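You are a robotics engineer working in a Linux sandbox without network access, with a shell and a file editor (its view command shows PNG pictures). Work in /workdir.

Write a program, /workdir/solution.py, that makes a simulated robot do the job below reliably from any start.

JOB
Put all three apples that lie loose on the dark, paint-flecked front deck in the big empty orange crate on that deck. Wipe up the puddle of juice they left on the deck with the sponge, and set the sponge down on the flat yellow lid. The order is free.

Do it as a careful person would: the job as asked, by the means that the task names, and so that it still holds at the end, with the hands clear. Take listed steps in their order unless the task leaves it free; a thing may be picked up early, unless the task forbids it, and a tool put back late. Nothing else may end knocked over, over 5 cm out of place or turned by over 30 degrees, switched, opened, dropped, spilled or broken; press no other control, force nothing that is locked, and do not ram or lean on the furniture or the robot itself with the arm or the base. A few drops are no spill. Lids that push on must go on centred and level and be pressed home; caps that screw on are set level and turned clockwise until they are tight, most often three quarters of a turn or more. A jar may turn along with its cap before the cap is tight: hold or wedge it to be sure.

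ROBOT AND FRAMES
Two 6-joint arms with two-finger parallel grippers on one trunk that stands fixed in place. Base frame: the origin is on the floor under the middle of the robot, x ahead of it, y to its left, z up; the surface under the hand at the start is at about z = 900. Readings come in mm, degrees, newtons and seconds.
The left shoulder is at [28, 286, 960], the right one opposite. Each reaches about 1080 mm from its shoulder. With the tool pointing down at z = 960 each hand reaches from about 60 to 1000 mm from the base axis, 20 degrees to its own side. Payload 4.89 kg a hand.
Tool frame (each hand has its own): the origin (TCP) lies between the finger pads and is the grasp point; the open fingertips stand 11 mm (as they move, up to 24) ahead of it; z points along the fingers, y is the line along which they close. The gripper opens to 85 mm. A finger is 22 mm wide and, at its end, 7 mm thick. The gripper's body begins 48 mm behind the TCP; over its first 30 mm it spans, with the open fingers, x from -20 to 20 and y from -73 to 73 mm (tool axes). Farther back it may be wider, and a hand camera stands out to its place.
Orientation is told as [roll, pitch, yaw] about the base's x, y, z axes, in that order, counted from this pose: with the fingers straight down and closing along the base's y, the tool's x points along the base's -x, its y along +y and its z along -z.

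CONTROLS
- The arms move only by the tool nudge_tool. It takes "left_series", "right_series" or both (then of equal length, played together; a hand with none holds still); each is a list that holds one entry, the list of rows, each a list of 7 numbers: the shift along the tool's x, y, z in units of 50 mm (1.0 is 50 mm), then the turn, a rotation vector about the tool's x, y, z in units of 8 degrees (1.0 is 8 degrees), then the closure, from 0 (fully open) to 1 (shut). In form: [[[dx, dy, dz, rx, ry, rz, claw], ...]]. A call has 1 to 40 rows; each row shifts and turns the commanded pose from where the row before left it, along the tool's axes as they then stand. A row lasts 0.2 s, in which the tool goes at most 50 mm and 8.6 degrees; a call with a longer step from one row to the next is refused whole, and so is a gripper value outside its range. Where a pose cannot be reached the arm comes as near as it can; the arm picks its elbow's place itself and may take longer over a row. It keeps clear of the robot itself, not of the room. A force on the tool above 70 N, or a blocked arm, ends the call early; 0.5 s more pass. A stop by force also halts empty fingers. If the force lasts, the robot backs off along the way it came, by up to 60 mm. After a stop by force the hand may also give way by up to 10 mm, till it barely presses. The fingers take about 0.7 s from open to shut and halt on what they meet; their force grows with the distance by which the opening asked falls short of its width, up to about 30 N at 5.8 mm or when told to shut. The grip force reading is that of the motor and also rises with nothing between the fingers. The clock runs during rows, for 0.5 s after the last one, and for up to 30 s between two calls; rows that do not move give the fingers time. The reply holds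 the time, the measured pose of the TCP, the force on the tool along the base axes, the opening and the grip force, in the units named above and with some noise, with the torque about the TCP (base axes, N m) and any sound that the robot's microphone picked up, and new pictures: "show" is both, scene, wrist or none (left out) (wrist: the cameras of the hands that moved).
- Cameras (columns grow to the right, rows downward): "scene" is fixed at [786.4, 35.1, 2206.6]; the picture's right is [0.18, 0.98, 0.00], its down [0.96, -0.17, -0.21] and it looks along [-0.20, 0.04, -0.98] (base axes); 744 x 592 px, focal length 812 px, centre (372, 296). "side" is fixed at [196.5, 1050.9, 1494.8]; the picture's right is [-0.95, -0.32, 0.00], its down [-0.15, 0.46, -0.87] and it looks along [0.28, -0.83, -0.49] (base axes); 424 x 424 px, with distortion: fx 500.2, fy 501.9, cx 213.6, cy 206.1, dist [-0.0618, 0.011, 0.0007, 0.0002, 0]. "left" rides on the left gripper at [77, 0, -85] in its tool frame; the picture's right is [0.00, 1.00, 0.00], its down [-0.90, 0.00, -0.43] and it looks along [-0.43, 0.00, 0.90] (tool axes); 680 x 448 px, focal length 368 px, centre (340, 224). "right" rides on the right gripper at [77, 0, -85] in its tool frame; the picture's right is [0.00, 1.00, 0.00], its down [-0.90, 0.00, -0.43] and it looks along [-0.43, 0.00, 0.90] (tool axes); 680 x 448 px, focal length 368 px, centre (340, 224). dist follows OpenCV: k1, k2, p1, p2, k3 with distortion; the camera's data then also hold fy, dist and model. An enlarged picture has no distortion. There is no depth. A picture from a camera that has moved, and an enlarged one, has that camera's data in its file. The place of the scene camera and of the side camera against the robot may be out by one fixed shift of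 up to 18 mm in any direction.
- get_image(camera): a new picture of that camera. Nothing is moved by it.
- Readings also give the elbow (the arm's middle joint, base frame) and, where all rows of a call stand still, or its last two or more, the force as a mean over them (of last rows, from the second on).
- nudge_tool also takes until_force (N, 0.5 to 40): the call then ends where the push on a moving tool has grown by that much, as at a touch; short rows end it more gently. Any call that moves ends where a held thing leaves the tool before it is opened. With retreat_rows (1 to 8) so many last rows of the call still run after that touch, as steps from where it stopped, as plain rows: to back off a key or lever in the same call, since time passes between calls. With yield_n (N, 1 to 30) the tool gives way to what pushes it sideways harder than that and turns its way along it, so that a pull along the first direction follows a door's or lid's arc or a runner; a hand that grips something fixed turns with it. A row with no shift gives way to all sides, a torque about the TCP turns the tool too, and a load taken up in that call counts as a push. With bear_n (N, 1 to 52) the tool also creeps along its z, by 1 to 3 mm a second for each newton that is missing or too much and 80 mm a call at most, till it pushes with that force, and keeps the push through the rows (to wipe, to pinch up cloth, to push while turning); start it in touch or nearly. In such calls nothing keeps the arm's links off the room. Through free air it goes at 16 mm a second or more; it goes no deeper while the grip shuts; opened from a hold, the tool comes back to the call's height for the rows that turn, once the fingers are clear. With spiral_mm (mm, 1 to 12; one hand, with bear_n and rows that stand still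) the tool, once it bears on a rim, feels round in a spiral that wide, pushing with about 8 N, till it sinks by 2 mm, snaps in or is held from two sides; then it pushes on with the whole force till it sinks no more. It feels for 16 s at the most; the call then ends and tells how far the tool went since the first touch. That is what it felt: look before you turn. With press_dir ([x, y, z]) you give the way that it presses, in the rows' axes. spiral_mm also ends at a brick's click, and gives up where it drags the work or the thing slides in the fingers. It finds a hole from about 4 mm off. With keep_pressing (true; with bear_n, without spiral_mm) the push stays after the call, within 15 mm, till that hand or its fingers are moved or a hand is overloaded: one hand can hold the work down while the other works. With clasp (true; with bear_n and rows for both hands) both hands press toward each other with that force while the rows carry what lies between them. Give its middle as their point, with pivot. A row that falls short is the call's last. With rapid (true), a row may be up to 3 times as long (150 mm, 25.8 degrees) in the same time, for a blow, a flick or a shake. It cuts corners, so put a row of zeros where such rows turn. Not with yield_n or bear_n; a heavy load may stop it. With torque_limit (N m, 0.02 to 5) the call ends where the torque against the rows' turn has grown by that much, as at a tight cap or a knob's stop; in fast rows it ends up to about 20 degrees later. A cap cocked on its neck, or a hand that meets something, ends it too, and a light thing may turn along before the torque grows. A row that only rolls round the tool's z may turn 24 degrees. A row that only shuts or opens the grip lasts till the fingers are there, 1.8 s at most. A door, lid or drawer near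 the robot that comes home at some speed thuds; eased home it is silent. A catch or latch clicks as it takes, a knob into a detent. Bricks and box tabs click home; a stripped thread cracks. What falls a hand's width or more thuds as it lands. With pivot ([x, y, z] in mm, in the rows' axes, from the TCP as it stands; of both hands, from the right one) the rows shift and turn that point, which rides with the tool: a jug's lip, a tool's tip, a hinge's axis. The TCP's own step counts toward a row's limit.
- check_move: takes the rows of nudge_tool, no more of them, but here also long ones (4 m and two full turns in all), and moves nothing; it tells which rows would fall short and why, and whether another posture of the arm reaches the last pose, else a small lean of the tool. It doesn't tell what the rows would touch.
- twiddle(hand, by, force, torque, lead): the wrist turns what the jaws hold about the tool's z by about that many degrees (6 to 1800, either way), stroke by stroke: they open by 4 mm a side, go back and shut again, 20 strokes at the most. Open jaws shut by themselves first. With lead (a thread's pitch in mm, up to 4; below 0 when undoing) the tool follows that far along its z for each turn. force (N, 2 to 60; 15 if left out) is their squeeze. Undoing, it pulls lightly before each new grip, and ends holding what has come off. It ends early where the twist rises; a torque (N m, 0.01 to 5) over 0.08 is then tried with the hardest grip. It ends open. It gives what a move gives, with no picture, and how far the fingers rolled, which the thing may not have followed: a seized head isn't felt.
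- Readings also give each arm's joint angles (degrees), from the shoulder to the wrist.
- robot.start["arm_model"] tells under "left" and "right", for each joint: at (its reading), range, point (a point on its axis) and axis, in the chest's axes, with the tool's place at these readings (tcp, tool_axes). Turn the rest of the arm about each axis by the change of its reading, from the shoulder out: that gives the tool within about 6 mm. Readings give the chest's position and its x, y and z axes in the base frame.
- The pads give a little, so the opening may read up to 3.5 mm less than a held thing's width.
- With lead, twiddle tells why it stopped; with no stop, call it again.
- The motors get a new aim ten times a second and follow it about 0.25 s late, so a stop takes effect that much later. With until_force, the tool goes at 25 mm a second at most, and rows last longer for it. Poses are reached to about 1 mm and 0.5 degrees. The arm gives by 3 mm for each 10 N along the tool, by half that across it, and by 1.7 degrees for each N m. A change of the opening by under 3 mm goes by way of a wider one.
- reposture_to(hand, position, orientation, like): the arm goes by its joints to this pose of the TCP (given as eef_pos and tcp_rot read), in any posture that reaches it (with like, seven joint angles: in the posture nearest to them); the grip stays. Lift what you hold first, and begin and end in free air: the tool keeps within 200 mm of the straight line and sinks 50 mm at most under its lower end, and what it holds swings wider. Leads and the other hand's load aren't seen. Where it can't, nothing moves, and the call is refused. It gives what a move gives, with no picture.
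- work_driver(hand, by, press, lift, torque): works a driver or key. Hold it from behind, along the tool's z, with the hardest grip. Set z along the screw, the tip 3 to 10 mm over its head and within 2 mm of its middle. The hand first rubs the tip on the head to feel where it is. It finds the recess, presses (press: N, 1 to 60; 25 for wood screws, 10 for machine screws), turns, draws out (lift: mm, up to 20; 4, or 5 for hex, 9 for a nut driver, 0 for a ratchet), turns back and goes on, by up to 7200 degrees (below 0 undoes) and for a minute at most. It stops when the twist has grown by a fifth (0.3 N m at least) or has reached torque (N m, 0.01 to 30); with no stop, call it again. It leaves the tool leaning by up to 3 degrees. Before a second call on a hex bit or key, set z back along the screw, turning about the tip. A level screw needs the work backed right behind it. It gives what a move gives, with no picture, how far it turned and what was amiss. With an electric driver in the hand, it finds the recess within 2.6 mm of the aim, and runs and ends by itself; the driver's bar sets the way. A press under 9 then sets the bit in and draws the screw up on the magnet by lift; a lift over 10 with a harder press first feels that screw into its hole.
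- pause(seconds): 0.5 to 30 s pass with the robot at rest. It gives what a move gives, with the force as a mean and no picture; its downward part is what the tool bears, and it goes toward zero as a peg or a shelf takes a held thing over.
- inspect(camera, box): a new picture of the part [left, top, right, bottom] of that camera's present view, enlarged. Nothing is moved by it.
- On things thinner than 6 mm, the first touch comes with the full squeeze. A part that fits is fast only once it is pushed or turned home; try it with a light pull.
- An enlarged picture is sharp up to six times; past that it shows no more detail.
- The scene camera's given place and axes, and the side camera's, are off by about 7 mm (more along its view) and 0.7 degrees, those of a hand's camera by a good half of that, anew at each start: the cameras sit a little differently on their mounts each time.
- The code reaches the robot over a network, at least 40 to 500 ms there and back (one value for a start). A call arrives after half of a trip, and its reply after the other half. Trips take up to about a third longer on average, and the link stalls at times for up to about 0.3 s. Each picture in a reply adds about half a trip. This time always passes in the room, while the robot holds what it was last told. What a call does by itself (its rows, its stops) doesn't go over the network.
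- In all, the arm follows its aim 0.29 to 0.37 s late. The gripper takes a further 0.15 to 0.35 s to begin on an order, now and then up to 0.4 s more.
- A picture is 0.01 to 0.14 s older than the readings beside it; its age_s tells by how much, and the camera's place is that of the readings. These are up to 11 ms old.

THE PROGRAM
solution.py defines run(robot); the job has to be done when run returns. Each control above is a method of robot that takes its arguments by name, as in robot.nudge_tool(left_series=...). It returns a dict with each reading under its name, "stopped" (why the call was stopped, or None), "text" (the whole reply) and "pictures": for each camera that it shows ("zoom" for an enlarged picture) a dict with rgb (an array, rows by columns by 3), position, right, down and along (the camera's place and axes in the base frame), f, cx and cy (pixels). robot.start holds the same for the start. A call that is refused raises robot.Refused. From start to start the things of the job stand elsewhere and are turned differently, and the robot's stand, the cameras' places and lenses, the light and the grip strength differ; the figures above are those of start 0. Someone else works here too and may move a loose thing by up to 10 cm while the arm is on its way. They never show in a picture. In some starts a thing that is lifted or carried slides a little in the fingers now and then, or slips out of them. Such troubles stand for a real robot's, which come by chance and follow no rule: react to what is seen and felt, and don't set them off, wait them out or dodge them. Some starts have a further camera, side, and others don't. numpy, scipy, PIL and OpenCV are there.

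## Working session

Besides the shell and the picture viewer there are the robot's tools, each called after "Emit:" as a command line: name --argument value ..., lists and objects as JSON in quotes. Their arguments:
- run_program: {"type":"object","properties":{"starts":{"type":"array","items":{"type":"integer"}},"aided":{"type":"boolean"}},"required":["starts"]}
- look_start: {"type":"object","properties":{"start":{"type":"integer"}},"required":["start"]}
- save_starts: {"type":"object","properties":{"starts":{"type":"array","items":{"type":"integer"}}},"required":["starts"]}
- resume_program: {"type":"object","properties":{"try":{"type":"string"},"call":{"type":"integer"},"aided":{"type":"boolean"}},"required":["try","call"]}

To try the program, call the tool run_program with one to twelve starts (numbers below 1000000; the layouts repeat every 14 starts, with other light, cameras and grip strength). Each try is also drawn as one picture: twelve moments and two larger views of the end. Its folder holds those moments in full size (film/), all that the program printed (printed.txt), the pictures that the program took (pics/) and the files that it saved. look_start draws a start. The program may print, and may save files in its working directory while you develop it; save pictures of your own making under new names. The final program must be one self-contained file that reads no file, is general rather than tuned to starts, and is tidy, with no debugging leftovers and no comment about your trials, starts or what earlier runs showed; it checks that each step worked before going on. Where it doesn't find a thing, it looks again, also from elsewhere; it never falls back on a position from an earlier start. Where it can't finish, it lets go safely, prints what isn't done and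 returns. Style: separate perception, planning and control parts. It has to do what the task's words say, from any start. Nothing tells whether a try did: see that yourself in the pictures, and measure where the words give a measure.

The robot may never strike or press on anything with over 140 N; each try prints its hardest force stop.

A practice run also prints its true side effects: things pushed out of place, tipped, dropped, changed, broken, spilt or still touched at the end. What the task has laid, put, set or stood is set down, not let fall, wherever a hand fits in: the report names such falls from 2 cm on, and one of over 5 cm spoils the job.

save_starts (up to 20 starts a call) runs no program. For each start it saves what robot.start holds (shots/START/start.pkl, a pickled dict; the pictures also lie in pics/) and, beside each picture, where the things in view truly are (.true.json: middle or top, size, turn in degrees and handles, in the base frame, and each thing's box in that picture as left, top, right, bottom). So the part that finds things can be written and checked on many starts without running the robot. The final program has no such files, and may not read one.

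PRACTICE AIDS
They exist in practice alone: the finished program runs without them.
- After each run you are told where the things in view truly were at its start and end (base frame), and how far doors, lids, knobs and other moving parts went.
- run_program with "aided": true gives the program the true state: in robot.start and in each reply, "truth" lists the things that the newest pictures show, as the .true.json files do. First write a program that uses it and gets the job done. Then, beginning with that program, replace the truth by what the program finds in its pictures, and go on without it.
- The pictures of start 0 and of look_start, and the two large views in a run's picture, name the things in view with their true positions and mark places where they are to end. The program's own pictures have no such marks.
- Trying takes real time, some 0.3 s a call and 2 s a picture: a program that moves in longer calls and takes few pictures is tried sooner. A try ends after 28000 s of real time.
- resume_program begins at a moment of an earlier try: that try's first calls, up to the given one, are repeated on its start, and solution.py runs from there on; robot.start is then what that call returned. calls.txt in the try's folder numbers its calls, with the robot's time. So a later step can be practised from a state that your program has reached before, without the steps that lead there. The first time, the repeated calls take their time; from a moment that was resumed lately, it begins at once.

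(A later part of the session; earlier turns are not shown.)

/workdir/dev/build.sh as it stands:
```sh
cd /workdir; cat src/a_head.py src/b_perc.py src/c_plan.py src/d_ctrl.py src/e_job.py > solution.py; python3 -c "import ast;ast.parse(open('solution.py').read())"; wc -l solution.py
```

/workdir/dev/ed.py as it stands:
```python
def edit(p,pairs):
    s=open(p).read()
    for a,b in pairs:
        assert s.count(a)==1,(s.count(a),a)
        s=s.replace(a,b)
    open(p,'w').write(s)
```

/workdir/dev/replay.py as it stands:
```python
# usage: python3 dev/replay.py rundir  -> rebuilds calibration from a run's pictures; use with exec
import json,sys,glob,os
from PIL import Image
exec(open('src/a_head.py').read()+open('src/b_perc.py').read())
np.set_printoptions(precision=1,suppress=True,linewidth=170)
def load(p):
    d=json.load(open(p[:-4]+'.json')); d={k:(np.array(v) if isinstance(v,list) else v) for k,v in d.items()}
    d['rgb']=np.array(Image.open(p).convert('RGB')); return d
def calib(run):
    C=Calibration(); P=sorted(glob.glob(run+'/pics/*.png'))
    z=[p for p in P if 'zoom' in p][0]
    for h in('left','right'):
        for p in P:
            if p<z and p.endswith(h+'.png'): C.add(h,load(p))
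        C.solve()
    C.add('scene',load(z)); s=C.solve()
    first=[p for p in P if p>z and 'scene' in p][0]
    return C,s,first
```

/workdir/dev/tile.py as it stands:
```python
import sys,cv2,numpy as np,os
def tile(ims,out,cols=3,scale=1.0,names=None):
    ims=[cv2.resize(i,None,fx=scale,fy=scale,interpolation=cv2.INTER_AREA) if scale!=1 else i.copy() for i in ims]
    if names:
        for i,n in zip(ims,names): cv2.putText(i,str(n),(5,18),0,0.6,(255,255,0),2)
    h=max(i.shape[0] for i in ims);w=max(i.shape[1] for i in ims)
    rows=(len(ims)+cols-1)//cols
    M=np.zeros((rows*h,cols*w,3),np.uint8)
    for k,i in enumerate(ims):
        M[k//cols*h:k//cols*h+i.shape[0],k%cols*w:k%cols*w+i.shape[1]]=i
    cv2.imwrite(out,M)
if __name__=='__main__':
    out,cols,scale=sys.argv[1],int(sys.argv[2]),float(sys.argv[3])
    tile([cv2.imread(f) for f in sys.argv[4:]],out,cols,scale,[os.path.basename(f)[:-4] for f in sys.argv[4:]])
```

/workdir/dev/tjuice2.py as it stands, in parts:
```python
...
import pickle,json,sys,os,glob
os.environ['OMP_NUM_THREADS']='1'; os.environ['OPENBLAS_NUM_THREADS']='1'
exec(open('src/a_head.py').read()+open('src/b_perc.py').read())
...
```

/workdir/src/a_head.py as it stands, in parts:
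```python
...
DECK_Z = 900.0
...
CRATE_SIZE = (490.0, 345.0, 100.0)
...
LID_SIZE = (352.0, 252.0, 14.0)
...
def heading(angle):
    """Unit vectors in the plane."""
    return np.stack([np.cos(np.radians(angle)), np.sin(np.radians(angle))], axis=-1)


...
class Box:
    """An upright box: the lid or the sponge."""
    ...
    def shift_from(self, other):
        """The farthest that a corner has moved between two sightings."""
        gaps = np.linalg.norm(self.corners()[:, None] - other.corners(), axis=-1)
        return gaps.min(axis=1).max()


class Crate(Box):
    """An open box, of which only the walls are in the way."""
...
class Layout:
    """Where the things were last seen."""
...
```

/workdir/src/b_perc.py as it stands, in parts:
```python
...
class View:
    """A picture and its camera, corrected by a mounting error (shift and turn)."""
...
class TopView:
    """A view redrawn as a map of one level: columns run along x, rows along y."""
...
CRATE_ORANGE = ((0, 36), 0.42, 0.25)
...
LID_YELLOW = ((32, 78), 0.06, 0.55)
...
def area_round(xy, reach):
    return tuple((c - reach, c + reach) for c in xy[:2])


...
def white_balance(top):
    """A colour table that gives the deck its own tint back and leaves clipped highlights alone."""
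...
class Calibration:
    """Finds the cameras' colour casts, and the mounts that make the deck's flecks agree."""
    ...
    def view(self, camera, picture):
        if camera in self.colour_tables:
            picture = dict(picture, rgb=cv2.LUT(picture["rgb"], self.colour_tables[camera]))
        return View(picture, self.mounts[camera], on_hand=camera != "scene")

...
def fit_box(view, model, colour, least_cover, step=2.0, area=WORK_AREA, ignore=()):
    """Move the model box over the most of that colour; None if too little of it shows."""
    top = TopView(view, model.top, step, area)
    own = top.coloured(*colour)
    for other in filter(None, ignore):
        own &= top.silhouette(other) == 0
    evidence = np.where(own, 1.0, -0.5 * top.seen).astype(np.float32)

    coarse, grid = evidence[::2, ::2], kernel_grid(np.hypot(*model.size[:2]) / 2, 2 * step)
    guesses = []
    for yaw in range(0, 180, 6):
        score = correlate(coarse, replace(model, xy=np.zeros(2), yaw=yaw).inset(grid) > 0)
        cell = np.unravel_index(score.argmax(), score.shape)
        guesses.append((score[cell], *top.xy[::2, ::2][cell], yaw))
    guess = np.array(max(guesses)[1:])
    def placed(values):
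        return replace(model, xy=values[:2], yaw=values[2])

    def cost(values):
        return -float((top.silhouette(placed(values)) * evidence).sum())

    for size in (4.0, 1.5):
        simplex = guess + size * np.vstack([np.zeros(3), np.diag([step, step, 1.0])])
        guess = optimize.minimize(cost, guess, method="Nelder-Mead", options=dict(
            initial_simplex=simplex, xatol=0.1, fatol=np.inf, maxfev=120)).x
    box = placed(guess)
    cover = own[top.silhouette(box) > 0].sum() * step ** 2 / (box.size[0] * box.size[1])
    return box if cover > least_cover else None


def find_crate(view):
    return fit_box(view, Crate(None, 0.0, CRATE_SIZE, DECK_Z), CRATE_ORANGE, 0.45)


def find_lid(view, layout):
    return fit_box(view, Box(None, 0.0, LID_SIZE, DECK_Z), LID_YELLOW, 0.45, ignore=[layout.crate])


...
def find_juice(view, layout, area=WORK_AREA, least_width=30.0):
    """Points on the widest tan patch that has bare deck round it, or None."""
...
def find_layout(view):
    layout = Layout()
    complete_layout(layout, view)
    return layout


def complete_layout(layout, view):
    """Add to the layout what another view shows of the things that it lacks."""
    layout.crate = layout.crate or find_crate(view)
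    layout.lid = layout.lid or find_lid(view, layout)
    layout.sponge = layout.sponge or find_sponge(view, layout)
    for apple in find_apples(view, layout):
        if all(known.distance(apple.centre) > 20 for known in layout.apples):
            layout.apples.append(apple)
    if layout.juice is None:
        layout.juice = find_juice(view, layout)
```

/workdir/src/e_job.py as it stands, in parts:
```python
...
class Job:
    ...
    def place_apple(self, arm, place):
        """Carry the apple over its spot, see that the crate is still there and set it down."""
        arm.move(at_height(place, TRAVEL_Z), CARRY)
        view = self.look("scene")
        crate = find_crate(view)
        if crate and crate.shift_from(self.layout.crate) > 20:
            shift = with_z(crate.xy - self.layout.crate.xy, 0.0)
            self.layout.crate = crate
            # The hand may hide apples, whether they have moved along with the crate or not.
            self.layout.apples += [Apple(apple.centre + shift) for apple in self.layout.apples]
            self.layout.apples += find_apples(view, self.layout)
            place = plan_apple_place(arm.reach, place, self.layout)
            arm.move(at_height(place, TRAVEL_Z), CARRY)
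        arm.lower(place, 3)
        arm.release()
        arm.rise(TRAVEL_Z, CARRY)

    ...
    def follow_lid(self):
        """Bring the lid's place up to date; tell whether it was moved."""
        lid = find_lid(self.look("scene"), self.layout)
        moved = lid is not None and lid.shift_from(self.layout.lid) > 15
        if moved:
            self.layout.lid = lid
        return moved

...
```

View /tmp/o.png

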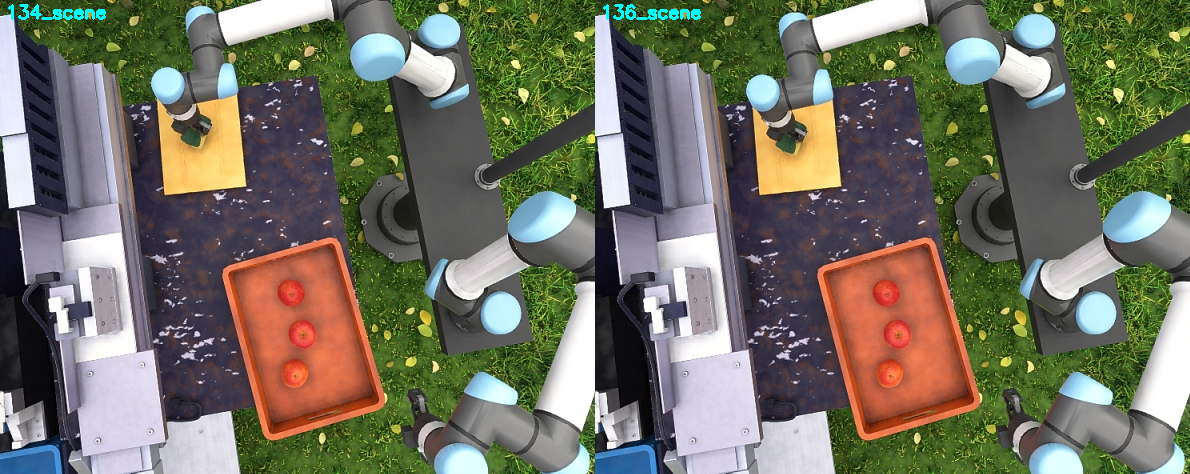

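```bash
cd /workdir; python3 - <<'EOF'
import sys; sys.path.insert(0,'dev')
from ed import edit
edit('src/b_perc.py',[
('''    """Move the model box over the most of that colour; None if too little of it shows."""
''','''    """Move the model box over the most of that colour; None if too little of it shows.

    A model that has a place keeps it unless another one fits clearly better: with one of its
    edges hidden, a box fits equally well in many places.
    """
'''),
('''    box = placed(guess)
    cover =''','''    box = placed(guess)
    if model.xy is not None and cost(np.r_[model.xy, model.yaw]) < 0.93 * cost(guess):
        box = model
    cover ='''),
('''def find_crate(view):
    return fit_box(view, Crate(None, 0.0, CRATE_SIZE, DECK_Z), CRATE_ORANGE, 0.45)
''','''def find_crate(view, layout):
    model = layout.crate or Crate(None, 0.0, CRATE_SIZE, DECK_Z)
    return fit_box(view, model, CRATE_ORANGE, 0.45)
'''),
('''    return fit_box(view, Box(None, 0.0, LID_SIZE, DECK_Z), LID_YELLOW, 0.45, ignore=[layout.crate])
''','''    model = layout.lid or Box(None, 0.0, LID_SIZE, DECK_Z)
    return fit_box(view, model, LID_YELLOW, 0.45, ignore=[layout.crate])
'''),
('layout.crate or find_crate(view)\n','layout.crate or find_crate(view, layout)\n'),
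])
edit('src/e_job.py',[
('''        crate = find_crate(view)
        if crate and crate.shift_from(self.layout.crate) > 20:
''','''        crate = find_crate(view, self.layout)
        if crate is not None and crate is not self.layout.crate:
'''),
('lid is not None and lid.shift_from(self.layout.lid) > 15','lid is not None and lid is not self.layout.lid'),
])
EOF
cat > dev/tmoved.py <<'EOF'
# over the scene pictures of whole runs: false 'moved' verdicts, and whether true shifts are noticed; juice in zooms
import os
os.environ['OMP_NUM_THREADS']='1'; os.environ['OPENBLAS_NUM_THREADS']='1'
exec(open('dev/replay.py').read())
cv2.setNumThreads(1)
from multiprocessing import Pool
def one(run):
    C,s,first=calib(run); L=find_layout(C.view('scene',load(first))); out=[]; miss=[]; n=0
    rng=np.random.default_rng(1)
    for p in sorted(glob.glob(run+'/pics/*scene.png'))[2:]:
        v=C.view('scene',load(p)); n+=1
        for k,f in(('crate',find_crate),('lid',find_lid)):
            b=f(v,L); kb=getattr(L,k)
            if b is not kb: out.append((os.path.basename(p)[:3],k,None if b is None else round(b.shift_from(kb))))
            sh=heading(rng.uniform(0,360))*45; M=replace(L,**{k:replace(kb,xy=kb.xy+sh)}); b=f(v,M)
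            if b is None or np.linalg.norm(b.xy-kb.xy)>12: miss.append((os.path.basename(p)[:3],k,None if b is None else round(np.linalg.norm(b.xy-kb.xy))))
    mid=L.juice.mean(0); M=Layout(L.crate,L.lid); J=[]
    for p in sorted(glob.glob(run+'/pics/*zoom.png'))[1:]:
        j=find_juice(C.view('scene',load(p)),M,area_round(mid,100),least_width=0); J.append(0 if j is None else len(j)*4)
    p=sorted(glob.glob(run+'/pics/*right.png'))[-1]
    j=find_juice(C.view('right',load(p)),M,area_round(mid,110),least_width=0)
    return run,n,'false',out,'missed',miss,'juice',mid,J,'hand',0 if j is None else len(j)*4
for r in Pool(2).imap(one,sorted(glob.glob(sys.argv[1]))): print(*r,flush=True)
EOF
time python3 dev/tmoved.py 'runs/013_*'
```

```text
runs/013_start108080 12 false [] missed [] juice [ 499.  -149.1] [5712, 0, 0, 0] hand 0
runs/013_start20001 12 false [] missed [] juice [ 498.1 -201.6] [5928, 0, 0, 0] hand 0
runs/013_start219191 12 false [] missed [] juice [ 548.  -151.4] [5920, 0, 0, 0] hand 0
runs/013_start31415 12 false [] missed [] juice [548.9 -98.6] [5604, 0, 0, 0] hand 0
runs/013_start320202 12 false [] missed [] juice [547.8 -98.8] [5836, 0, 0, 0] hand 0
runs/013_start42424 12 false [] missed [] juice [ 548.8 -198.9] [5664, 0, 0, 0] hand 0
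runs/013_start431313 12 false [] missed [] juice [ 598.1 -199.1] [5704, 0, 0, 0] hand 0
runs/013_start53537 12 false [] missed [] juice [ 598.5 -199.4] [5576, 0, 0, 0] hand 0
runs/013_start64649 12 false [] missed [] juice [ 549.2 -149. ] [5820, 0, 0, 0] hand 0
runs/013_start75757 12 false [('062', 'crate', None)] missed [('062', 'crate', None)] juice [498.8 -98.2] [5620, 0, 0, 0] hand 0
runs/013_start86868 13 false [] missed [('134', 'lid', 20), ('136', 'lid', 21)] juice [ 548.6 -148.9] [5824, 0, 0, 0] hand 0
runs/013_start97979 12 false [] missed [] juice [ 549.  -151.5] [] hand 5872
real	2m4.022s
user	3m51.874s
sys	0m5.726s
```

```bash
cd /workdir; sh dev/build.sh; python3 -m pyflakes solution.py 2>&1 | head; awk 'length>100' solution.py; grep -n "shift_from" solution.py
```

```text
1151 solution.py
python3.13: No module named pyflakes
119:    def shift_from(self, other):
1025:        if sponge is None or sponge.shift_from(expected) > 25:
```

Emit:
run_program --starts '[97979,86868,500004,500103,500202,500301,500400,500499,500598,500697,500796,500895]'

```text
start 97979: the program ran to its end; ended at 261 s after 122 calls; force stops 0; side effects: none; picture: runs/015_start97979/film.png
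truly, at the start (base frame, mm): apple middle [510.0, -24.0, 938.0], turned 5.0 degrees; crate middle [625.0, 322.0, 950.0], turned 90.0 degrees; apple middle [650.0, 13.0, 936.0], turned 163.0 degrees; apple middle [769.0, 10.0, 936.0], turned 90.0 degrees; sponge middle [543.0, -271.0, 916.0]; crate lid middle [790.0, -230.0, 907.0], turned 90.0 degrees
truly, at the end (base frame, mm): apple middle [626.0, 323.0, 945.0], turned 5.0 degrees; crate middle [625.0, 322.0, 950.0], turned 90.0 degrees; apple middle [624.0, 470.0, 943.0], turned 162.0 degrees; apple middle [650.0, 193.0, 943.0], turned 2.0 degrees; sponge middle [791.0, -232.0, 930.0]; crate lid middle [790.0, -230.0, 907.0], turned 90.0 degrees
an apple is set down in the crate
an apple is set down in the crate
an apple is set down in the crate
a round of wiping took juice off 7212 mm2
a round of wiping took juice off 6477 mm2
a round of wiping took juice off 0 mm2
the sponge is set down on the lid
the job is done

start 86868: the program ran to its end; ended at 251 s after 119 calls; force stops 0; side effects: none; picture: runs/015_start86868/film.png
truly, at the start (base frame, mm): apple middle [469.0, 36.0, 938.0], turned -156.0 degrees; crate middle [613.0, 391.0, 950.0], turned -84.0 degrees; apple middle [627.0, 0.0, 936.0], turned 90.0 degrees; apple middle [745.0, 26.0, 936.0], turned 117.0 degrees; sponge middle [558.0, -352.0, 916.0]; crate lid middle [824.0, -258.0, 907.0], turned 87.0 degrees
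truly, at the end (base frame, mm): apple middle [611.0, 389.0, 945.0], turned -156.0 degrees; crate middle [613.0, 391.0, 950.0], turned -84.0 degrees; apple middle [654.0, 496.0, 943.0], turned 90.0 degrees; apple middle [672.0, 298.0, 943.0], turned 58.0 degrees; sponge middle [826.0, -257.0, 930.0]; crate lid middle [824.0, -258.0, 907.0], turned 87.0 degrees
an apple is set down in the crate
an apple is set down in the crate
an apple is set down in the crate
a round of wiping took juice off 7050 mm2
a round of wiping took juice off 7293 mm2
a round of wiping took juice off 0 mm2
the sponge is set down on the lid
the job is done

start 500004: the program ran to its end; ended at 274 s after 119 calls; force stops 0; side effects: none; picture: runs/015_start500004/film.png
truly, at the start (base frame, mm): apple middle [514.0, 52.0, 938.0], turned -100.0 degrees; crate middle [625.0, 372.0, 950.0], turned 90.0 degrees; apple middle [627.0, 50.0, 936.0], turned 90.0 degrees; apple middle [769.0, 60.0, 936.0], turned 90.0 degrees; sponge middle [519.0, -241.0, 916.0]; crate lid middle [801.0, -154.0, 907.0], turned 177.0 degrees
truly, at the end (base frame, mm): apple middle [623.0, 377.0, 945.0], turned -100.0 degrees; crate middle [625.0, 372.0, 950.0], turned 90.0 degrees; apple middle [625.0, 502.0, 943.0], turned 90.0 degrees; apple middle [700.0, 275.0, 943.0], turned 30.0 degrees; sponge middle [803.0, -155.0, 930.0]; crate lid middle [801.0, -154.0, 907.0], turned 177.0 degrees
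an apple is set down in the crate
an apple is set down in the crate
an apple is set down in the crate
a round of wiping took juice off 7099 mm2
a round of wiping took juice off 5869 mm2
a round of wiping took juice off 0 mm2
the sponge is set down on the lid
the job is done

start 500103: the program ran to its end; ended at 252 s after 120 calls; force stops 0; side effects: none; picture: runs/015_start500103/film.png
truly, at the start (base frame, mm): apple middle [445.0, -75.0, 938.0], turned -6.0 degrees; crate middle [575.0, 272.0, 950.0], turned 90.0 degrees; apple middle [577.0, -50.0, 936.0], turned 90.0 degrees; apple middle [701.0, -55.0, 936.0], turned 91.0 degrees; sponge middle [425.0, -345.0, 916.0]; crate lid middle [739.0, -299.0, 907.0], turned -90.0 degrees
truly, at the end (base frame, mm): apple middle [572.0, 272.0, 945.0], turned -6.0 degrees; crate middle [575.0, 272.0, 950.0], turned 90.0 degrees; apple middle [546.0, 398.0, 943.0], turned 90.0 degrees; apple middle [647.0, 171.0, 943.0], turned 31.0 degrees; sponge middle [741.0, -301.0, 930.0]; crate lid middle [739.0, -299.0, 907.0], turned -90.0 degrees
an apple is set down in the crate
an apple is set down in the crate
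an apple is set down in the crate
a round of wiping took juice off 7117 mm2
a round of wiping took juice off 7350 mm2
a round of wiping took juice off 0 mm2
the sponge is set down on the lid
the job is done

start 500202: the program ran to its end; ended at 272 s after 120 calls; force stops 0; side effects: none; picture: runs/015_start500202/film.png
truly, at the start (base frame, mm): apple middle [491.0, -12.0, 938.0], turned -67.0 degrees; crate middle [625.0, 322.0, 950.0], turned 90.0 degrees; apple middle [612.0, 5.0, 936.0], turned -59.0 degrees; apple middle [769.0, 10.0, 936.0], turned 90.0 degrees; sponge middle [481.0, -303.0, 916.0]; crate lid middle [787.0, -247.0, 907.0], turned -90.0 degrees
truly, at the end (base frame, mm): apple middle [624.0, 320.0, 945.0], turned -66.0 degrees; crate middle [625.0, 322.0, 950.0], turned 90.0 degrees; apple middle [599.0, 473.0, 943.0], turned -59.0 degrees; apple middle [651.0, 194.0, 943.0], turned 0.0 degrees; sponge middle [789.0, -253.0, 930.0]; crate lid middle [787.0, -247.0, 907.0], turned -90.0 degrees
an apple is set down in the crate
an apple is set down in the crate
an apple is set down in the crate
a round of wiping took juice off 7072 mm2
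a round of wiping took juice off 6186 mm2
a round of wiping took juice off 0 mm2
the sponge is set down on the lid
the job is done

start 500301: the program ran to its end; ended at 244 s after 120 calls; force stops 0; side effects: none; picture: runs/015_start500301/film.png
truly, at the start (base frame, mm): apple middle [500.0, -1.0, 938.0], turned 90.0 degrees; crate middle [611.0, 317.0, 950.0], turned 2.0 degrees; apple middle [612.0, -1.0, 936.0], turned -85.0 degrees; apple middle [714.0, 18.0, 936.0], turned 99.0 degrees; sponge middle [582.0, -341.0, 916.0]; crate lid middle [817.0, -254.0, 907.0], turned -80.0 degrees
truly, at the end (base frame, mm): apple middle [611.0, 320.0, 945.0], turned 87.0 degrees; crate middle [611.0, 317.0, 950.0], turned 2.0 degrees; apple middle [739.0, 322.0, 943.0], turned -85.0 degrees; apple middle [512.0, 391.0, 943.0], turned -171.0 degrees; sponge middle [817.0, -254.0, 930.0]; crate lid middle [817.0, -254.0, 907.0], turned -80.0 degrees
an apple is set down in the crate
an apple is set down in the crate
an apple is set down in the crate
a round of wiping took juice off 7030 mm2
a round of wiping took juice off 6424 mm2
a round of wiping took juice off 0 mm2
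the sponge is set down on the lid
the job is done

start 500400: the program ran to its end; ended at 301 s after 119 calls; force stops 0; side effects: none; picture: runs/015_start500400/film.png
truly, at the start (base frame, mm): apple middle [469.0, 36.0, 938.0], turned -156.0 degrees; crate middle [613.0, 391.0, 950.0], turned -84.0 degrees; apple middle [627.0, 0.0, 936.0], turned 90.0 degrees; apple middle [745.0, 26.0, 936.0], turned 117.0 degrees; sponge middle [558.0, -352.0, 916.0]; crate lid middle [824.0, -258.0, 907.0], turned 87.0 degrees
truly, at the end (base frame, mm): apple middle [609.0, 392.0, 945.0], turned -156.0 degrees; crate middle [613.0, 391.0, 950.0], turned -84.0 degrees; apple middle [701.0, 303.0, 943.0], turned 60.0 degrees; apple middle [675.0, 501.0, 943.0], turned 91.0 degrees; sponge middle [825.0, -257.0, 930.0]; crate lid middle [824.0, -258.0, 907.0], turned 87.0 degrees
an apple is set down in the crate
an apple is set down in the crate
an apple is set down in the crate
a round of wiping took juice off 7081 mm2
a round of wiping took juice off 6029 mm2
a round of wiping took juice off 0 mm2
the sponge is set down on the lid
the job is done

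start 500499: the program ran to its end; ended at 254 s after 120 calls; force stops 0; side effects: none; picture: runs/015_start500499/film.png
truly, at the start (base frame, mm): apple middle [503.0, 32.0, 938.0], turned 4.0 degrees; crate middle [625.0, 372.0, 950.0], turned 90.0 degrees; apple middle [627.0, 50.0, 936.0], turned 90.0 degrees; apple middle [769.0, 60.0, 936.0], turned 90.0 degrees; sponge middle [598.0, -290.0, 916.0]; crate lid middle [790.0, -180.0, 907.0], turned 90.0 degrees
truly, at the end (base frame, mm): apple middle [627.0, 371.0, 945.0], turned 5.0 degrees; crate middle [625.0, 372.0, 950.0], turned 90.0 degrees; apple middle [596.0, 495.0, 943.0], turned 89.0 degrees; apple middle [701.0, 269.0, 943.0], turned 1.0 degrees; sponge middle [789.0, -180.0, 930.0]; crate lid middle [790.0, -180.0, 907.0], turned 90.0 degrees
an apple is set down in the crate
an apple is set down in the crate
an apple is set down in the crate
a round of wiping took juice off 6982 mm2
a round of wiping took juice off 6262 mm2
a round of wiping took juice off 0 mm2
the sponge is set down on the lid
the job is done

start 500598: the program ran to its end; ended at 247 s after 120 calls; force stops 0; side effects: none; picture: runs/015_start500598/film.png
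truly, at the start (base frame, mm): apple middle [450.0, -1.0, 938.0], turned 90.0 degrees; crate middle [594.0, 402.0, 950.0], turned -171.0 degrees; apple middle [566.0, 27.0, 936.0], turned -166.0 degrees; apple middle [693.0, 15.0, 936.0], turned 175.0 degrees; sponge middle [568.0, -265.0, 916.0]; crate lid middle [820.0, -237.0, 907.0], turned 78.0 degrees
truly, at the end (base frame, mm): apple middle [593.0, 399.0, 945.0], turned 89.0 degrees; crate middle [594.0, 402.0, 950.0], turned -171.0 degrees; apple middle [716.0, 417.0, 943.0], turned -166.0 degrees; apple middle [505.0, 310.0, 943.0], turned 176.0 degrees; sponge middle [819.0, -240.0, 930.0]; crate lid middle [820.0, -237.0, 907.0], turned 78.0 degrees
an apple is set down in the crate
an apple is set down in the crate
an apple is set down in the crate
a round of wiping took juice off 6993 mm2
a round of wiping took juice off 6730 mm2
a round of wiping took juice off 0 mm2
the sponge is set down on the lid
the job is done

start 500697: the program ran to its end; ended at 257 s after 120 calls; force stops 0; side effects: none; picture: runs/015_start500697/film.png
truly, at the start (base frame, mm): apple middle [550.0, -51.0, 938.0], turned 90.0 degrees; crate middle [690.0, 353.0, 950.0], turned -18.0 degrees; apple middle [654.0, -48.0, 936.0], turned -2.0 degrees; apple middle [837.0, -15.0, 936.0], turned -174.0 degrees; sponge middle [601.0, -341.0, 916.0]; crate lid middle [840.0, -280.0, 907.0], turned 90.0 degrees
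truly, at the end (base frame, mm): apple middle [691.0, 355.0, 945.0], turned 89.0 degrees; crate middle [690.0, 353.0, 950.0], turned -18.0 degrees; apple middle [810.0, 317.0, 943.0], turned -3.0 degrees; apple middle [573.0, 313.0, 943.0], turned 127.0 degrees; sponge middle [840.0, -283.0, 930.0]; crate lid middle [840.0, -280.0, 907.0], turned 90.0 degrees
an apple is set down in the crate
an apple is set down in the crate
an apple is set down in the crate
a round of wiping took juice off 7041 mm2
a round of wiping took juice off 7354 mm2
a round of wiping took juice off 0 mm2
the sponge is set down on the lid
the job is done

start 500796: the program ran to its end; ended at 260 s after 120 calls; force stops 0; side effects: none; picture: runs/015_start500796/film.png
truly, at the start (base frame, mm): apple middle [500.0, 49.0, 938.0], turned 90.0 degrees; crate middle [639.0, 446.0, 950.0], turned -163.0 degrees; apple middle [624.0, 86.0, 936.0], turned 91.0 degrees; apple middle [745.0, 73.0, 936.0], turned 169.0 degrees; sponge middle [595.0, -279.0, 916.0]; crate lid middle [790.0, -180.0, 907.0], turned 90.0 degrees
truly, at the end (base frame, mm): apple middle [639.0, 451.0, 945.0], turned 89.0 degrees; crate middle [639.0, 446.0, 950.0], turned -163.0 degrees; apple middle [758.0, 484.0, 943.0], turned 90.0 degrees; apple middle [523.0, 490.0, 943.0], turned -157.0 degrees; sponge middle [790.0, -182.0, 930.0]; crate lid middle [790.0, -180.0, 907.0], turned 90.0 degrees
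an apple is set down in the crate
an apple is set down in the crate
an apple is set down in the crate
a round of wiping took juice off 6978 mm2
a round of wiping took juice off 7050 mm2
a round of wiping took juice off 0 mm2
the sponge is set down on the lid
the job is done

start 500895: the program ran to its end; ended at 300 s after 119 calls; force stops 0; side effects: none; picture: runs/015_start500895/film.png
truly, at the start (base frame, mm): apple middle [466.0, 73.0, 938.0], turned 79.0 degrees; crate middle [633.0, 506.0, 950.0], turned 14.0 degrees; apple middle [612.0, 56.0, 936.0], turned -160.0 degrees; apple middle [719.0, 60.0, 936.0], turned 90.0 degrees; sponge middle [427.0, -283.0, 916.0]; crate lid middle [771.0, -143.0, 907.0], turned 178.0 degrees
truly, at the end (base frame, mm): apple middle [635.0, 508.0, 945.0], turned 78.0 degrees; crate middle [633.0, 506.0, 950.0], turned 14.0 degrees; apple middle [749.0, 456.0, 943.0], turned 170.0 degrees; apple middle [555.0, 410.0, 943.0], turned 1.0 degrees; sponge middle [771.0, -143.0, 930.0]; crate lid middle [771.0, -143.0, 907.0], turned 178.0 degrees
an apple is set down in the crate
an apple is set down in the crate
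an apple is set down in the crate
a round of wiping took juice off 7090 mm2
a round of wiping took juice off 6272 mm2
a round of wiping took juice off 0 mm2
the sponge is set down on the lid
the job is done
```

```bash
cd /workdir; cp solution.py dev/clean_015.py; cat > dev/zooms.py <<'EOF'
import glob,sys,cv2
sys.path.insert(0,'dev')
from tile import tile
ims=[];names=[]
for r in sorted(glob.glob(f'runs/{sys.argv[1]}_*')):
    z=sorted(glob.glob(r+'/pics/*_zoom.png'))[1:]
    if z: ims+=[cv2.imread(z[0]),cv2.imread(z[-1])]; names+=[r.split('start')[1],'']
tile(ims,'/tmp/o.png',6,0.28,names)
EOF
python3 dev/zooms.py 015; df -h /workdir | tail -1; du -sh runs shots
```

```text
/dev/vda        252G  3.8G   78G   5% /
1.7G	runs
563M	shots
```

View /tmp/o.png

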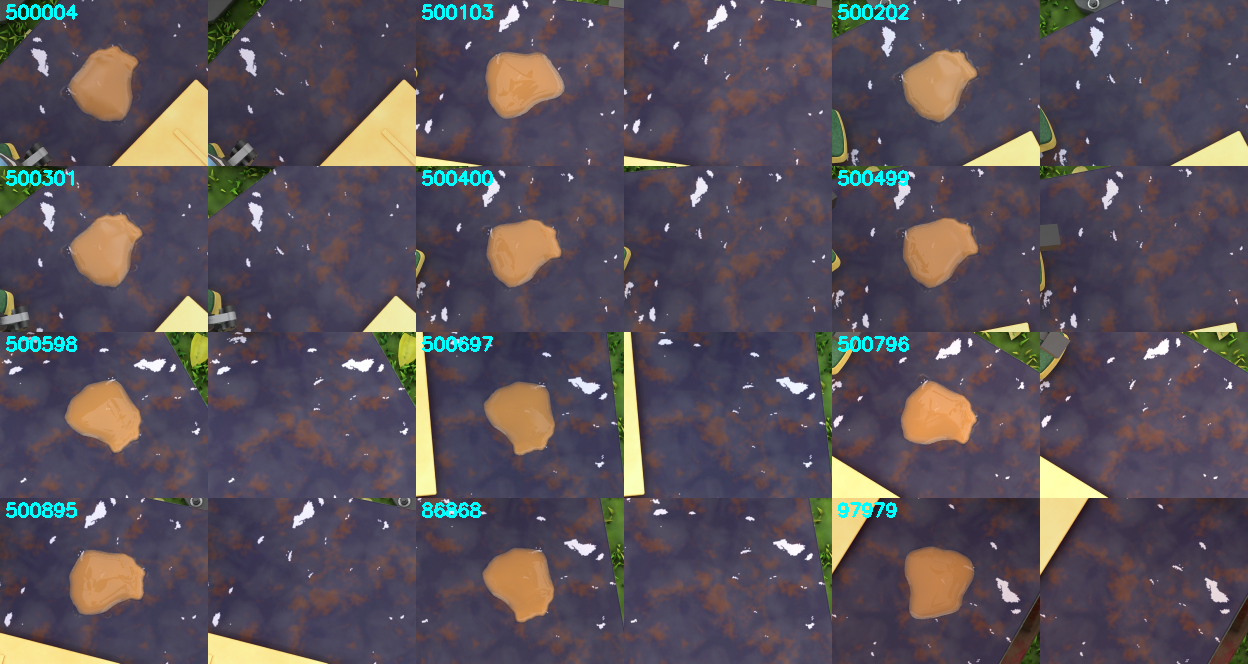

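Emit:
save_starts --starts '[2000,2001,2002,2003,2004,2005,2006,2007,2008,2009,2010,2011,2012,2013,2014,2015,2016,2017,2018,2019]'

```text
shots/2000: start.pkl, pics/000_scene.true.json, pics/000_right.true.json, pics/000_left.true.json, pics/000_side.true.json
shots/2001: start.pkl, pics/000_scene.true.json, pics/000_right.true.json, pics/000_left.true.json, pics/000_side.true.json
shots/2002: start.pkl, pics/000_scene.true.json, pics/000_right.true.json, pics/000_left.true.json, pics/000_side.true.json
shots/2003: start.pkl, pics/000_scene.true.json, pics/000_right.true.json, pics/000_left.true.json, pics/000_side.true.json
shots/2004: start.pkl, pics/000_scene.true.json, pics/000_right.true.json, pics/000_left.true.json, pics/000_side.true.json
shots/2005: start.pkl, pics/000_scene.true.json, pics/000_right.true.json, pics/000_left.true.json, pics/000_side.true.json
shots/2006: start.pkl, pics/000_scene.true.json, pics/000_right.true.json, pics/000_left.true.json, pics/000_side.true.json
shots/2007: start.pkl, pics/000_scene.true.json, pics/000_right.true.json, pics/000_left.true.json, pics/000_side.true.json
shots/2008: start.pkl, pics/000_scene.true.json, pics/000_right.true.json, pics/000_left.true.json, pics/000_side.true.json
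shots/2009: start.pkl, pics/000_scene.true.json, pics/000_right.true.json, pics/000_left.true.json, pics/000_side.true.json
shots/2010: start.pkl, pics/000_scene.true.json, pics/000_right.true.json, pics/000_left.true.json, pics/000_side.true.json
shots/2011: start.pkl, pics/000_scene.true.json, pics/000_right.true.json, pics/000_left.true.json, pics/000_side.true.json
shots/2012: start.pkl, pics/000_scene.true.json, pics/000_right.true.json, pics/000_left.true.json, pics/000_side.true.json
shots/2013: start.pkl, pics/000_scene.true.json, pics/000_right.true.json, pics/000_left.true.json, pics/000_side.true.json
shots/2014: start.pkl, pics/000_scene.true.json, pics/000_right.true.json, pics/000_left.true.json, pics/000_side.true.json
shots/2015: start.pkl, pics/000_scene.true.json, pics/000_right.true.json, pics/000_left.true.json, pics/000_side.true.json
shots/2016: start.pkl, pics/000_scene.true.json, pics/000_right.true.json, pics/000_left.true.json, pics/000_side.true.json
shots/2017: start.pkl, pics/000_scene.true.json, pics/000_right.true.json, pics/000_left.true.json, pics/000_side.true.json
shots/2018: start.pkl, pics/000_scene.true.json, pics/000_right.true.json, pics/000_left.true.json, pics/000_side.true.json
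shots/2019: start.pkl, pics/000_scene.true.json, pics/000_right.true.json, pics/000_left.true.json, pics/000_side.true.json
```

Emit:
save_starts --starts '[2020,2021,2022,2023,2024,2025,2026,2027,2028,2029,2030,2031,2032,2033,2034,2035,2036,2037,2038,2039]'

```text
shots/2020: start.pkl, pics/000_scene.true.json, pics/000_right.true.json, pics/000_left.true.json, pics/000_side.true.json
shots/2021: start.pkl, pics/000_scene.true.json, pics/000_right.true.json, pics/000_left.true.json, pics/000_side.true.json
shots/2022: start.pkl, pics/000_scene.true.json, pics/000_right.true.json, pics/000_left.true.json, pics/000_side.true.json
shots/2023: start.pkl, pics/000_scene.true.json, pics/000_right.true.json, pics/000_left.true.json, pics/000_side.true.json
shots/2024: start.pkl, pics/000_scene.true.json, pics/000_right.true.json, pics/000_left.true.json, pics/000_side.true.json
shots/2025: start.pkl, pics/000_scene.true.json, pics/000_right.true.json, pics/000_left.true.json, pics/000_side.true.json
shots/2026: start.pkl, pics/000_scene.true.json, pics/000_right.true.json, pics/000_left.true.json, pics/000_side.true.json
shots/2027: start.pkl, pics/000_scene.true.json, pics/000_right.true.json, pics/000_left.true.json, pics/000_side.true.json
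shots/2028: start.pkl, pics/000_scene.true.json, pics/000_right.true.json, pics/000_left.true.json, pics/000_side.true.json
shots/2029: start.pkl, pics/000_scene.true.json, pics/000_right.true.json, pics/000_left.true.json, pics/000_side.true.json
shots/2030: start.pkl, pics/000_scene.true.json, pics/000_right.true.json, pics/000_left.true.json, pics/000_side.true.json
shots/2031: start.pkl, pics/000_scene.true.json, pics/000_right.true.json, pics/000_left.true.json, pics/000_side.true.json
shots/2032: start.pkl, pics/000_scene.true.json, pics/000_right.true.json, pics/000_left.true.json, pics/000_side.true.json
shots/2033: start.pkl, pics/000_scene.true.json, pics/000_right.true.json, pics/000_left.true.json, pics/000_side.true.json
shots/2034: start.pkl, pics/000_scene.true.json, pics/000_right.true.json, pics/000_left.true.json, pics/000_side.true.json
shots/2035: start.pkl, pics/000_scene.true.json, pics/000_right.true.json, pics/000_left.true.json, pics/000_side.true.json
shots/2036: start.pkl, pics/000_scene.true.json, pics/000_right.true.json, pics/000_left.true.json, pics/000_side.true.json
shots/2037: start.pkl, pics/000_scene.true.json, pics/000_right.true.json, pics/000_left.true.json, pics/000_side.true.json
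shots/2038: start.pkl, pics/000_scene.true.json, pics/000_right.true.json, pics/000_left.true.json, pics/000_side.true.json
shots/2039: start.pkl, pics/000_scene.true.json, pics/000_right.true.json, pics/000_left.true.json, pics/000_side.true.json
```

Emit:
save_starts --starts '[2040,2041,2042,2043,2044,2045,2046,2047,2048,2049,2050,2051,2052,2053,2054,2055,2056,2057,2058,2059]'

```text
shots/2040: start.pkl, pics/000_scene.true.json, pics/000_right.true.json, pics/000_left.true.json, pics/000_side.true.json
shots/2041: start.pkl, pics/000_scene.true.json, pics/000_right.true.json, pics/000_left.true.json, pics/000_side.true.json
shots/2042: start.pkl, pics/000_scene.true.json, pics/000_right.true.json, pics/000_left.true.json, pics/000_side.true.json
shots/2043: start.pkl, pics/000_scene.true.json, pics/000_right.true.json, pics/000_left.true.json, pics/000_side.true.json
shots/2044: start.pkl, pics/000_scene.true.json, pics/000_right.true.json, pics/000_left.true.json, pics/000_side.true.json
shots/2045: start.pkl, pics/000_scene.true.json, pics/000_right.true.json, pics/000_left.true.json, pics/000_side.true.json
shots/2046: start.pkl, pics/000_scene.true.json, pics/000_right.true.json, pics/000_left.true.json, pics/000_side.true.json
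shots/2047: start.pkl, pics/000_scene.true.json, pics/000_right.true.json, pics/000_left.true.json, pics/000_side.true.json
shots/2048: start.pkl, pics/000_scene.true.json, pics/000_right.true.json, pics/000_left.true.json, pics/000_side.true.json
shots/2049: start.pkl, pics/000_scene.true.json, pics/000_right.true.json, pics/000_left.true.json, pics/000_side.true.json
shots/2050: start.pkl, pics/000_scene.true.json, pics/000_right.true.json, pics/000_left.true.json, pics/000_side.true.json
shots/2051: start.pkl, pics/000_scene.true.json, pics/000_right.true.json, pics/000_left.true.json, pics/000_side.true.json
shots/2052: start.pkl, pics/000_scene.true.json, pics/000_right.true.json, pics/000_left.true.json, pics/000_side.true.json
shots/2053: start.pkl, pics/000_scene.true.json, pics/000_right.true.json, pics/000_left.true.json, pics/000_side.true.json
shots/2054: start.pkl, pics/000_scene.true.json, pics/000_right.true.json, pics/000_left.true.json, pics/000_side.true.json
shots/2055: start.pkl, pics/000_scene.true.json, pics/000_right.true.json, pics/000_left.true.json, pics/000_side.true.json
shots/2056: start.pkl, pics/000_scene.true.json, pics/000_right.true.json, pics/000_left.true.json, pics/000_side.true.json
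shots/2057: start.pkl, pics/000_scene.true.json, pics/000_right.true.json, pics/000_left.true.json, pics/000_side.true.json
shots/2058: start.pkl, pics/000_scene.true.json, pics/000_right.true.json, pics/000_left.true.json, pics/000_side.true.json
shots/2059: start.pkl, pics/000_scene.true.json, pics/000_right.true.json, pics/000_left.true.json, pics/000_side.true.json
```

Emit:
save_starts --starts '[2060,2061,2062,2063,2064,2065,2066,2067,2068,2069,2070,2071,2072,2073,2074,2075,2076,2077,2078,2079]'

```text
shots/2060: start.pkl, pics/000_scene.true.json, pics/000_right.true.json, pics/000_left.true.json, pics/000_side.true.json
shots/2061: start.pkl, pics/000_scene.true.json, pics/000_right.true.json, pics/000_left.true.json, pics/000_side.true.json
shots/2062: start.pkl, pics/000_scene.true.json, pics/000_right.true.json, pics/000_left.true.json, pics/000_side.true.json
shots/2063: start.pkl, pics/000_scene.true.json, pics/000_right.true.json, pics/000_left.true.json, pics/000_side.true.json
shots/2064: start.pkl, pics/000_scene.true.json, pics/000_right.true.json, pics/000_left.true.json, pics/000_side.true.json
shots/2065: start.pkl, pics/000_scene.true.json, pics/000_right.true.json, pics/000_left.true.json, pics/000_side.true.json
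shots/2066: start.pkl, pics/000_scene.true.json, pics/000_right.true.json, pics/000_left.true.json, pics/000_side.true.json
shots/2067: start.pkl, pics/000_scene.true.json, pics/000_right.true.json, pics/000_left.true.json, pics/000_side.true.json
shots/2068: start.pkl, pics/000_scene.true.json, pics/000_right.true.json, pics/000_left.true.json, pics/000_side.true.json
shots/2069: start.pkl, pics/000_scene.true.json, pics/000_right.true.json, pics/000_left.true.json, pics/000_side.true.json
shots/2070: start.pkl, pics/000_scene.true.json, pics/000_right.true.json, pics/000_left.true.json, pics/000_side.true.json
shots/2071: start.pkl, pics/000_scene.true.json, pics/000_right.true.json, pics/000_left.true.json, pics/000_side.true.json
shots/2072: start.pkl, pics/000_scene.true.json, pics/000_right.true.json, pics/000_left.true.json, pics/000_side.true.json
shots/2073: start.pkl, pics/000_scene.true.json, pics/000_right.true.json, pics/000_left.true.json, pics/000_side.true.json
shots/2074: start.pkl, pics/000_scene.true.json, pics/000_right.true.json, pics/000_left.true.json, pics/000_side.true.json
shots/2075: start.pkl, pics/000_scene.true.json, pics/000_right.true.json, pics/000_left.true.json, pics/000_side.true.json
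shots/2076: start.pkl, pics/000_scene.true.json, pics/000_right.true.json, pics/000_left.true.json, pics/000_side.true.json
shots/2077: start.pkl, pics/000_scene.true.json, pics/000_right.true.json, pics/000_left.true.json, pics/000_side.true.json
shots/2078: start.pkl, pics/000_scene.true.json, pics/000_right.true.json, pics/000_left.true.json, pics/000_side.true.json
shots/2079: start.pkl, pics/000_scene.true.json, pics/000_right.true.json, pics/000_left.true.json, pics/000_side.true.json
```

Emit:
save_starts --starts '[2080,2081,2082,2083,2084,2085,2086,2087,2088,2089,2090,2091,2092,2093,2094,2095,2096,2097,2098,2099]'

```text
shots/2080: start.pkl, pics/000_scene.true.json, pics/000_right.true.json, pics/000_left.true.json, pics/000_side.true.json
shots/2081: start.pkl, pics/000_scene.true.json, pics/000_right.true.json, pics/000_left.true.json, pics/000_side.true.json
shots/2082: start.pkl, pics/000_scene.true.json, pics/000_right.true.json, pics/000_left.true.json, pics/000_side.true.json
shots/2083: start.pkl, pics/000_scene.true.json, pics/000_right.true.json, pics/000_left.true.json, pics/000_side.true.json
shots/2084: start.pkl, pics/000_scene.true.json, pics/000_right.true.json, pics/000_left.true.json, pics/000_side.true.json
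shots/2085: start.pkl, pics/000_scene.true.json, pics/000_right.true.json, pics/000_left.true.json, pics/000_side.true.json
shots/2086: start.pkl, pics/000_scene.true.json, pics/000_right.true.json, pics/000_left.true.json, pics/000_side.true.json
shots/2087: start.pkl, pics/000_scene.true.json, pics/000_right.true.json, pics/000_left.true.json, pics/000_side.true.json
shots/2088: start.pkl, pics/000_scene.true.json, pics/000_right.true.json, pics/000_left.true.json, pics/000_side.true.json
shots/2089: start.pkl, pics/000_scene.true.json, pics/000_right.true.json, pics/000_left.true.json, pics/000_side.true.json
shots/2090: start.pkl, pics/000_scene.true.json, pics/000_right.true.json, pics/000_left.true.json, pics/000_side.true.json
shots/2091: start.pkl, pics/000_scene.true.json, pics/000_right.true.json, pics/000_left.true.json, pics/000_side.true.json
shots/2092: start.pkl, pics/000_scene.true.json, pics/000_right.true.json, pics/000_left.true.json, pics/000_side.true.json
shots/2093: start.pkl, pics/000_scene.true.json, pics/000_right.true.json, pics/000_left.true.json, pics/000_side.true.json
shots/2094: start.pkl, pics/000_scene.true.json, pics/000_right.true.json, pics/000_left.true.json, pics/000_side.true.json
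shots/2095: start.pkl, pics/000_scene.true.json, pics/000_right.true.json, pics/000_left.true.json, pics/000_side.true.json
shots/2096: start.pkl, pics/000_scene.true.json, pics/000_right.true.json, pics/000_left.true.json, pics/000_side.true.json
shots/2097: start.pkl, pics/000_scene.true.json, pics/000_right.true.json, pics/000_left.true.json, pics/000_side.true.json
shots/2098: start.pkl, pics/000_scene.true.json, pics/000_right.true.json, pics/000_left.true.json, pics/000_side.true.json
shots/2099: start.pkl, pics/000_scene.true.json, pics/000_right.true.json, pics/000_left.true.json, pics/000_side.true.json
```

```bash
cd /workdir; cmp solution.py dev/clean_015.py && echo same; ls shots | wc -l; cat > dev/tp3.py <<'EOF'
# position-aware check of the first look, on all saved starts: misses, false finds, wrong puddle
import pickle,json,sys,os,glob
os.environ['OMP_NUM_THREADS']='1'; os.environ['OPENBLAS_NUM_THREADS']='1'
exec(open('src/a_head.py').read()+open('src/b_perc.py').read())
cv2.setNumThreads(1)
from multiprocessing import Pool
np.set_printoptions(precision=1,suppress=True,linewidth=170)
J=pickle.load(open('/tmp/juice.pkl','rb'))
REF={k:np.median([c[0][3:] for s,c in J if s%14==k],axis=0) for k in range(14)}
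def wrap(a,m=180): return (a+m/2)%m-m/2
def one(s):
    d=pickle.load(open(f'shots/{s}/start.pkl','rb')); T=json.load(open(f'shots/{s}/pics/000_scene.true.json'))['things']
    p=dict(d['pictures']['scene'])
    C=Calibration(); raw=View(p,np.zeros(6)); C.colour_tables['scene']=white_balance(TopView(raw,900,4.,area_round((600,0),380))); v=C.view('scene',p); L=find_layout(v); out=[]
    A=[np.array(t['centre']) for t in T if t['name']=='apple']
    if len(T)!=6: out.append(f'{len(T)} in view')
    for c in A:
        if not L.apples or min(np.linalg.norm(a.centre-c) for a in L.apples)>55: out.append('apple missed')
    for a in L.apples:
        if min(np.linalg.norm(a.centre-c) for c in A)>55: out.append(f'false apple {a.centre}')
    for t in T:
        c=np.array(t['centre'])
        if t['name']!='apple':
            k={'crate':'crate','crate lid':'lid','sponge':'sponge'}[t['name']]; b=getattr(L,k)
            if b is None: out.append(k+' none')
            elif np.linalg.norm(b.xy-c[:2])>55 or (k!='sponge' and abs(wrap(b.yaw-t['yaw']))>4): out.append(k+' WRONG')
    if L.juice is None: out.append('juice none')
    elif np.linalg.norm(L.juice.mean(0)-REF[s%14])>60 or not 4800<len(L.juice)*4<6500: out.append(f'juice WRONG {L.juice.mean(0)} {len(L.juice)*4}')
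    return s,out
if __name__=='__main__':
    S=sorted(int(x[6:]) for x in glob.glob("shots/*"))
    R=Pool(2).map(one,S); print(len(S),[r for r in R if r[1]])
EOF
time python3 dev/tp3.py
```

```text
same
200
200 [(2053, ['juice WRONG [ 493.5 -180. ] 3064']), (2061, ['apple missed'])]
real	1m45.413s
user	3m16.611s
sys	0m7.920s
```

```bash
cd /workdir; python3 dev/tile.py /tmp/o.png 2 1 shots/2053/pics/000_scene.png shots/2061/pics/000_scene.png
```

```text
(no output)
```

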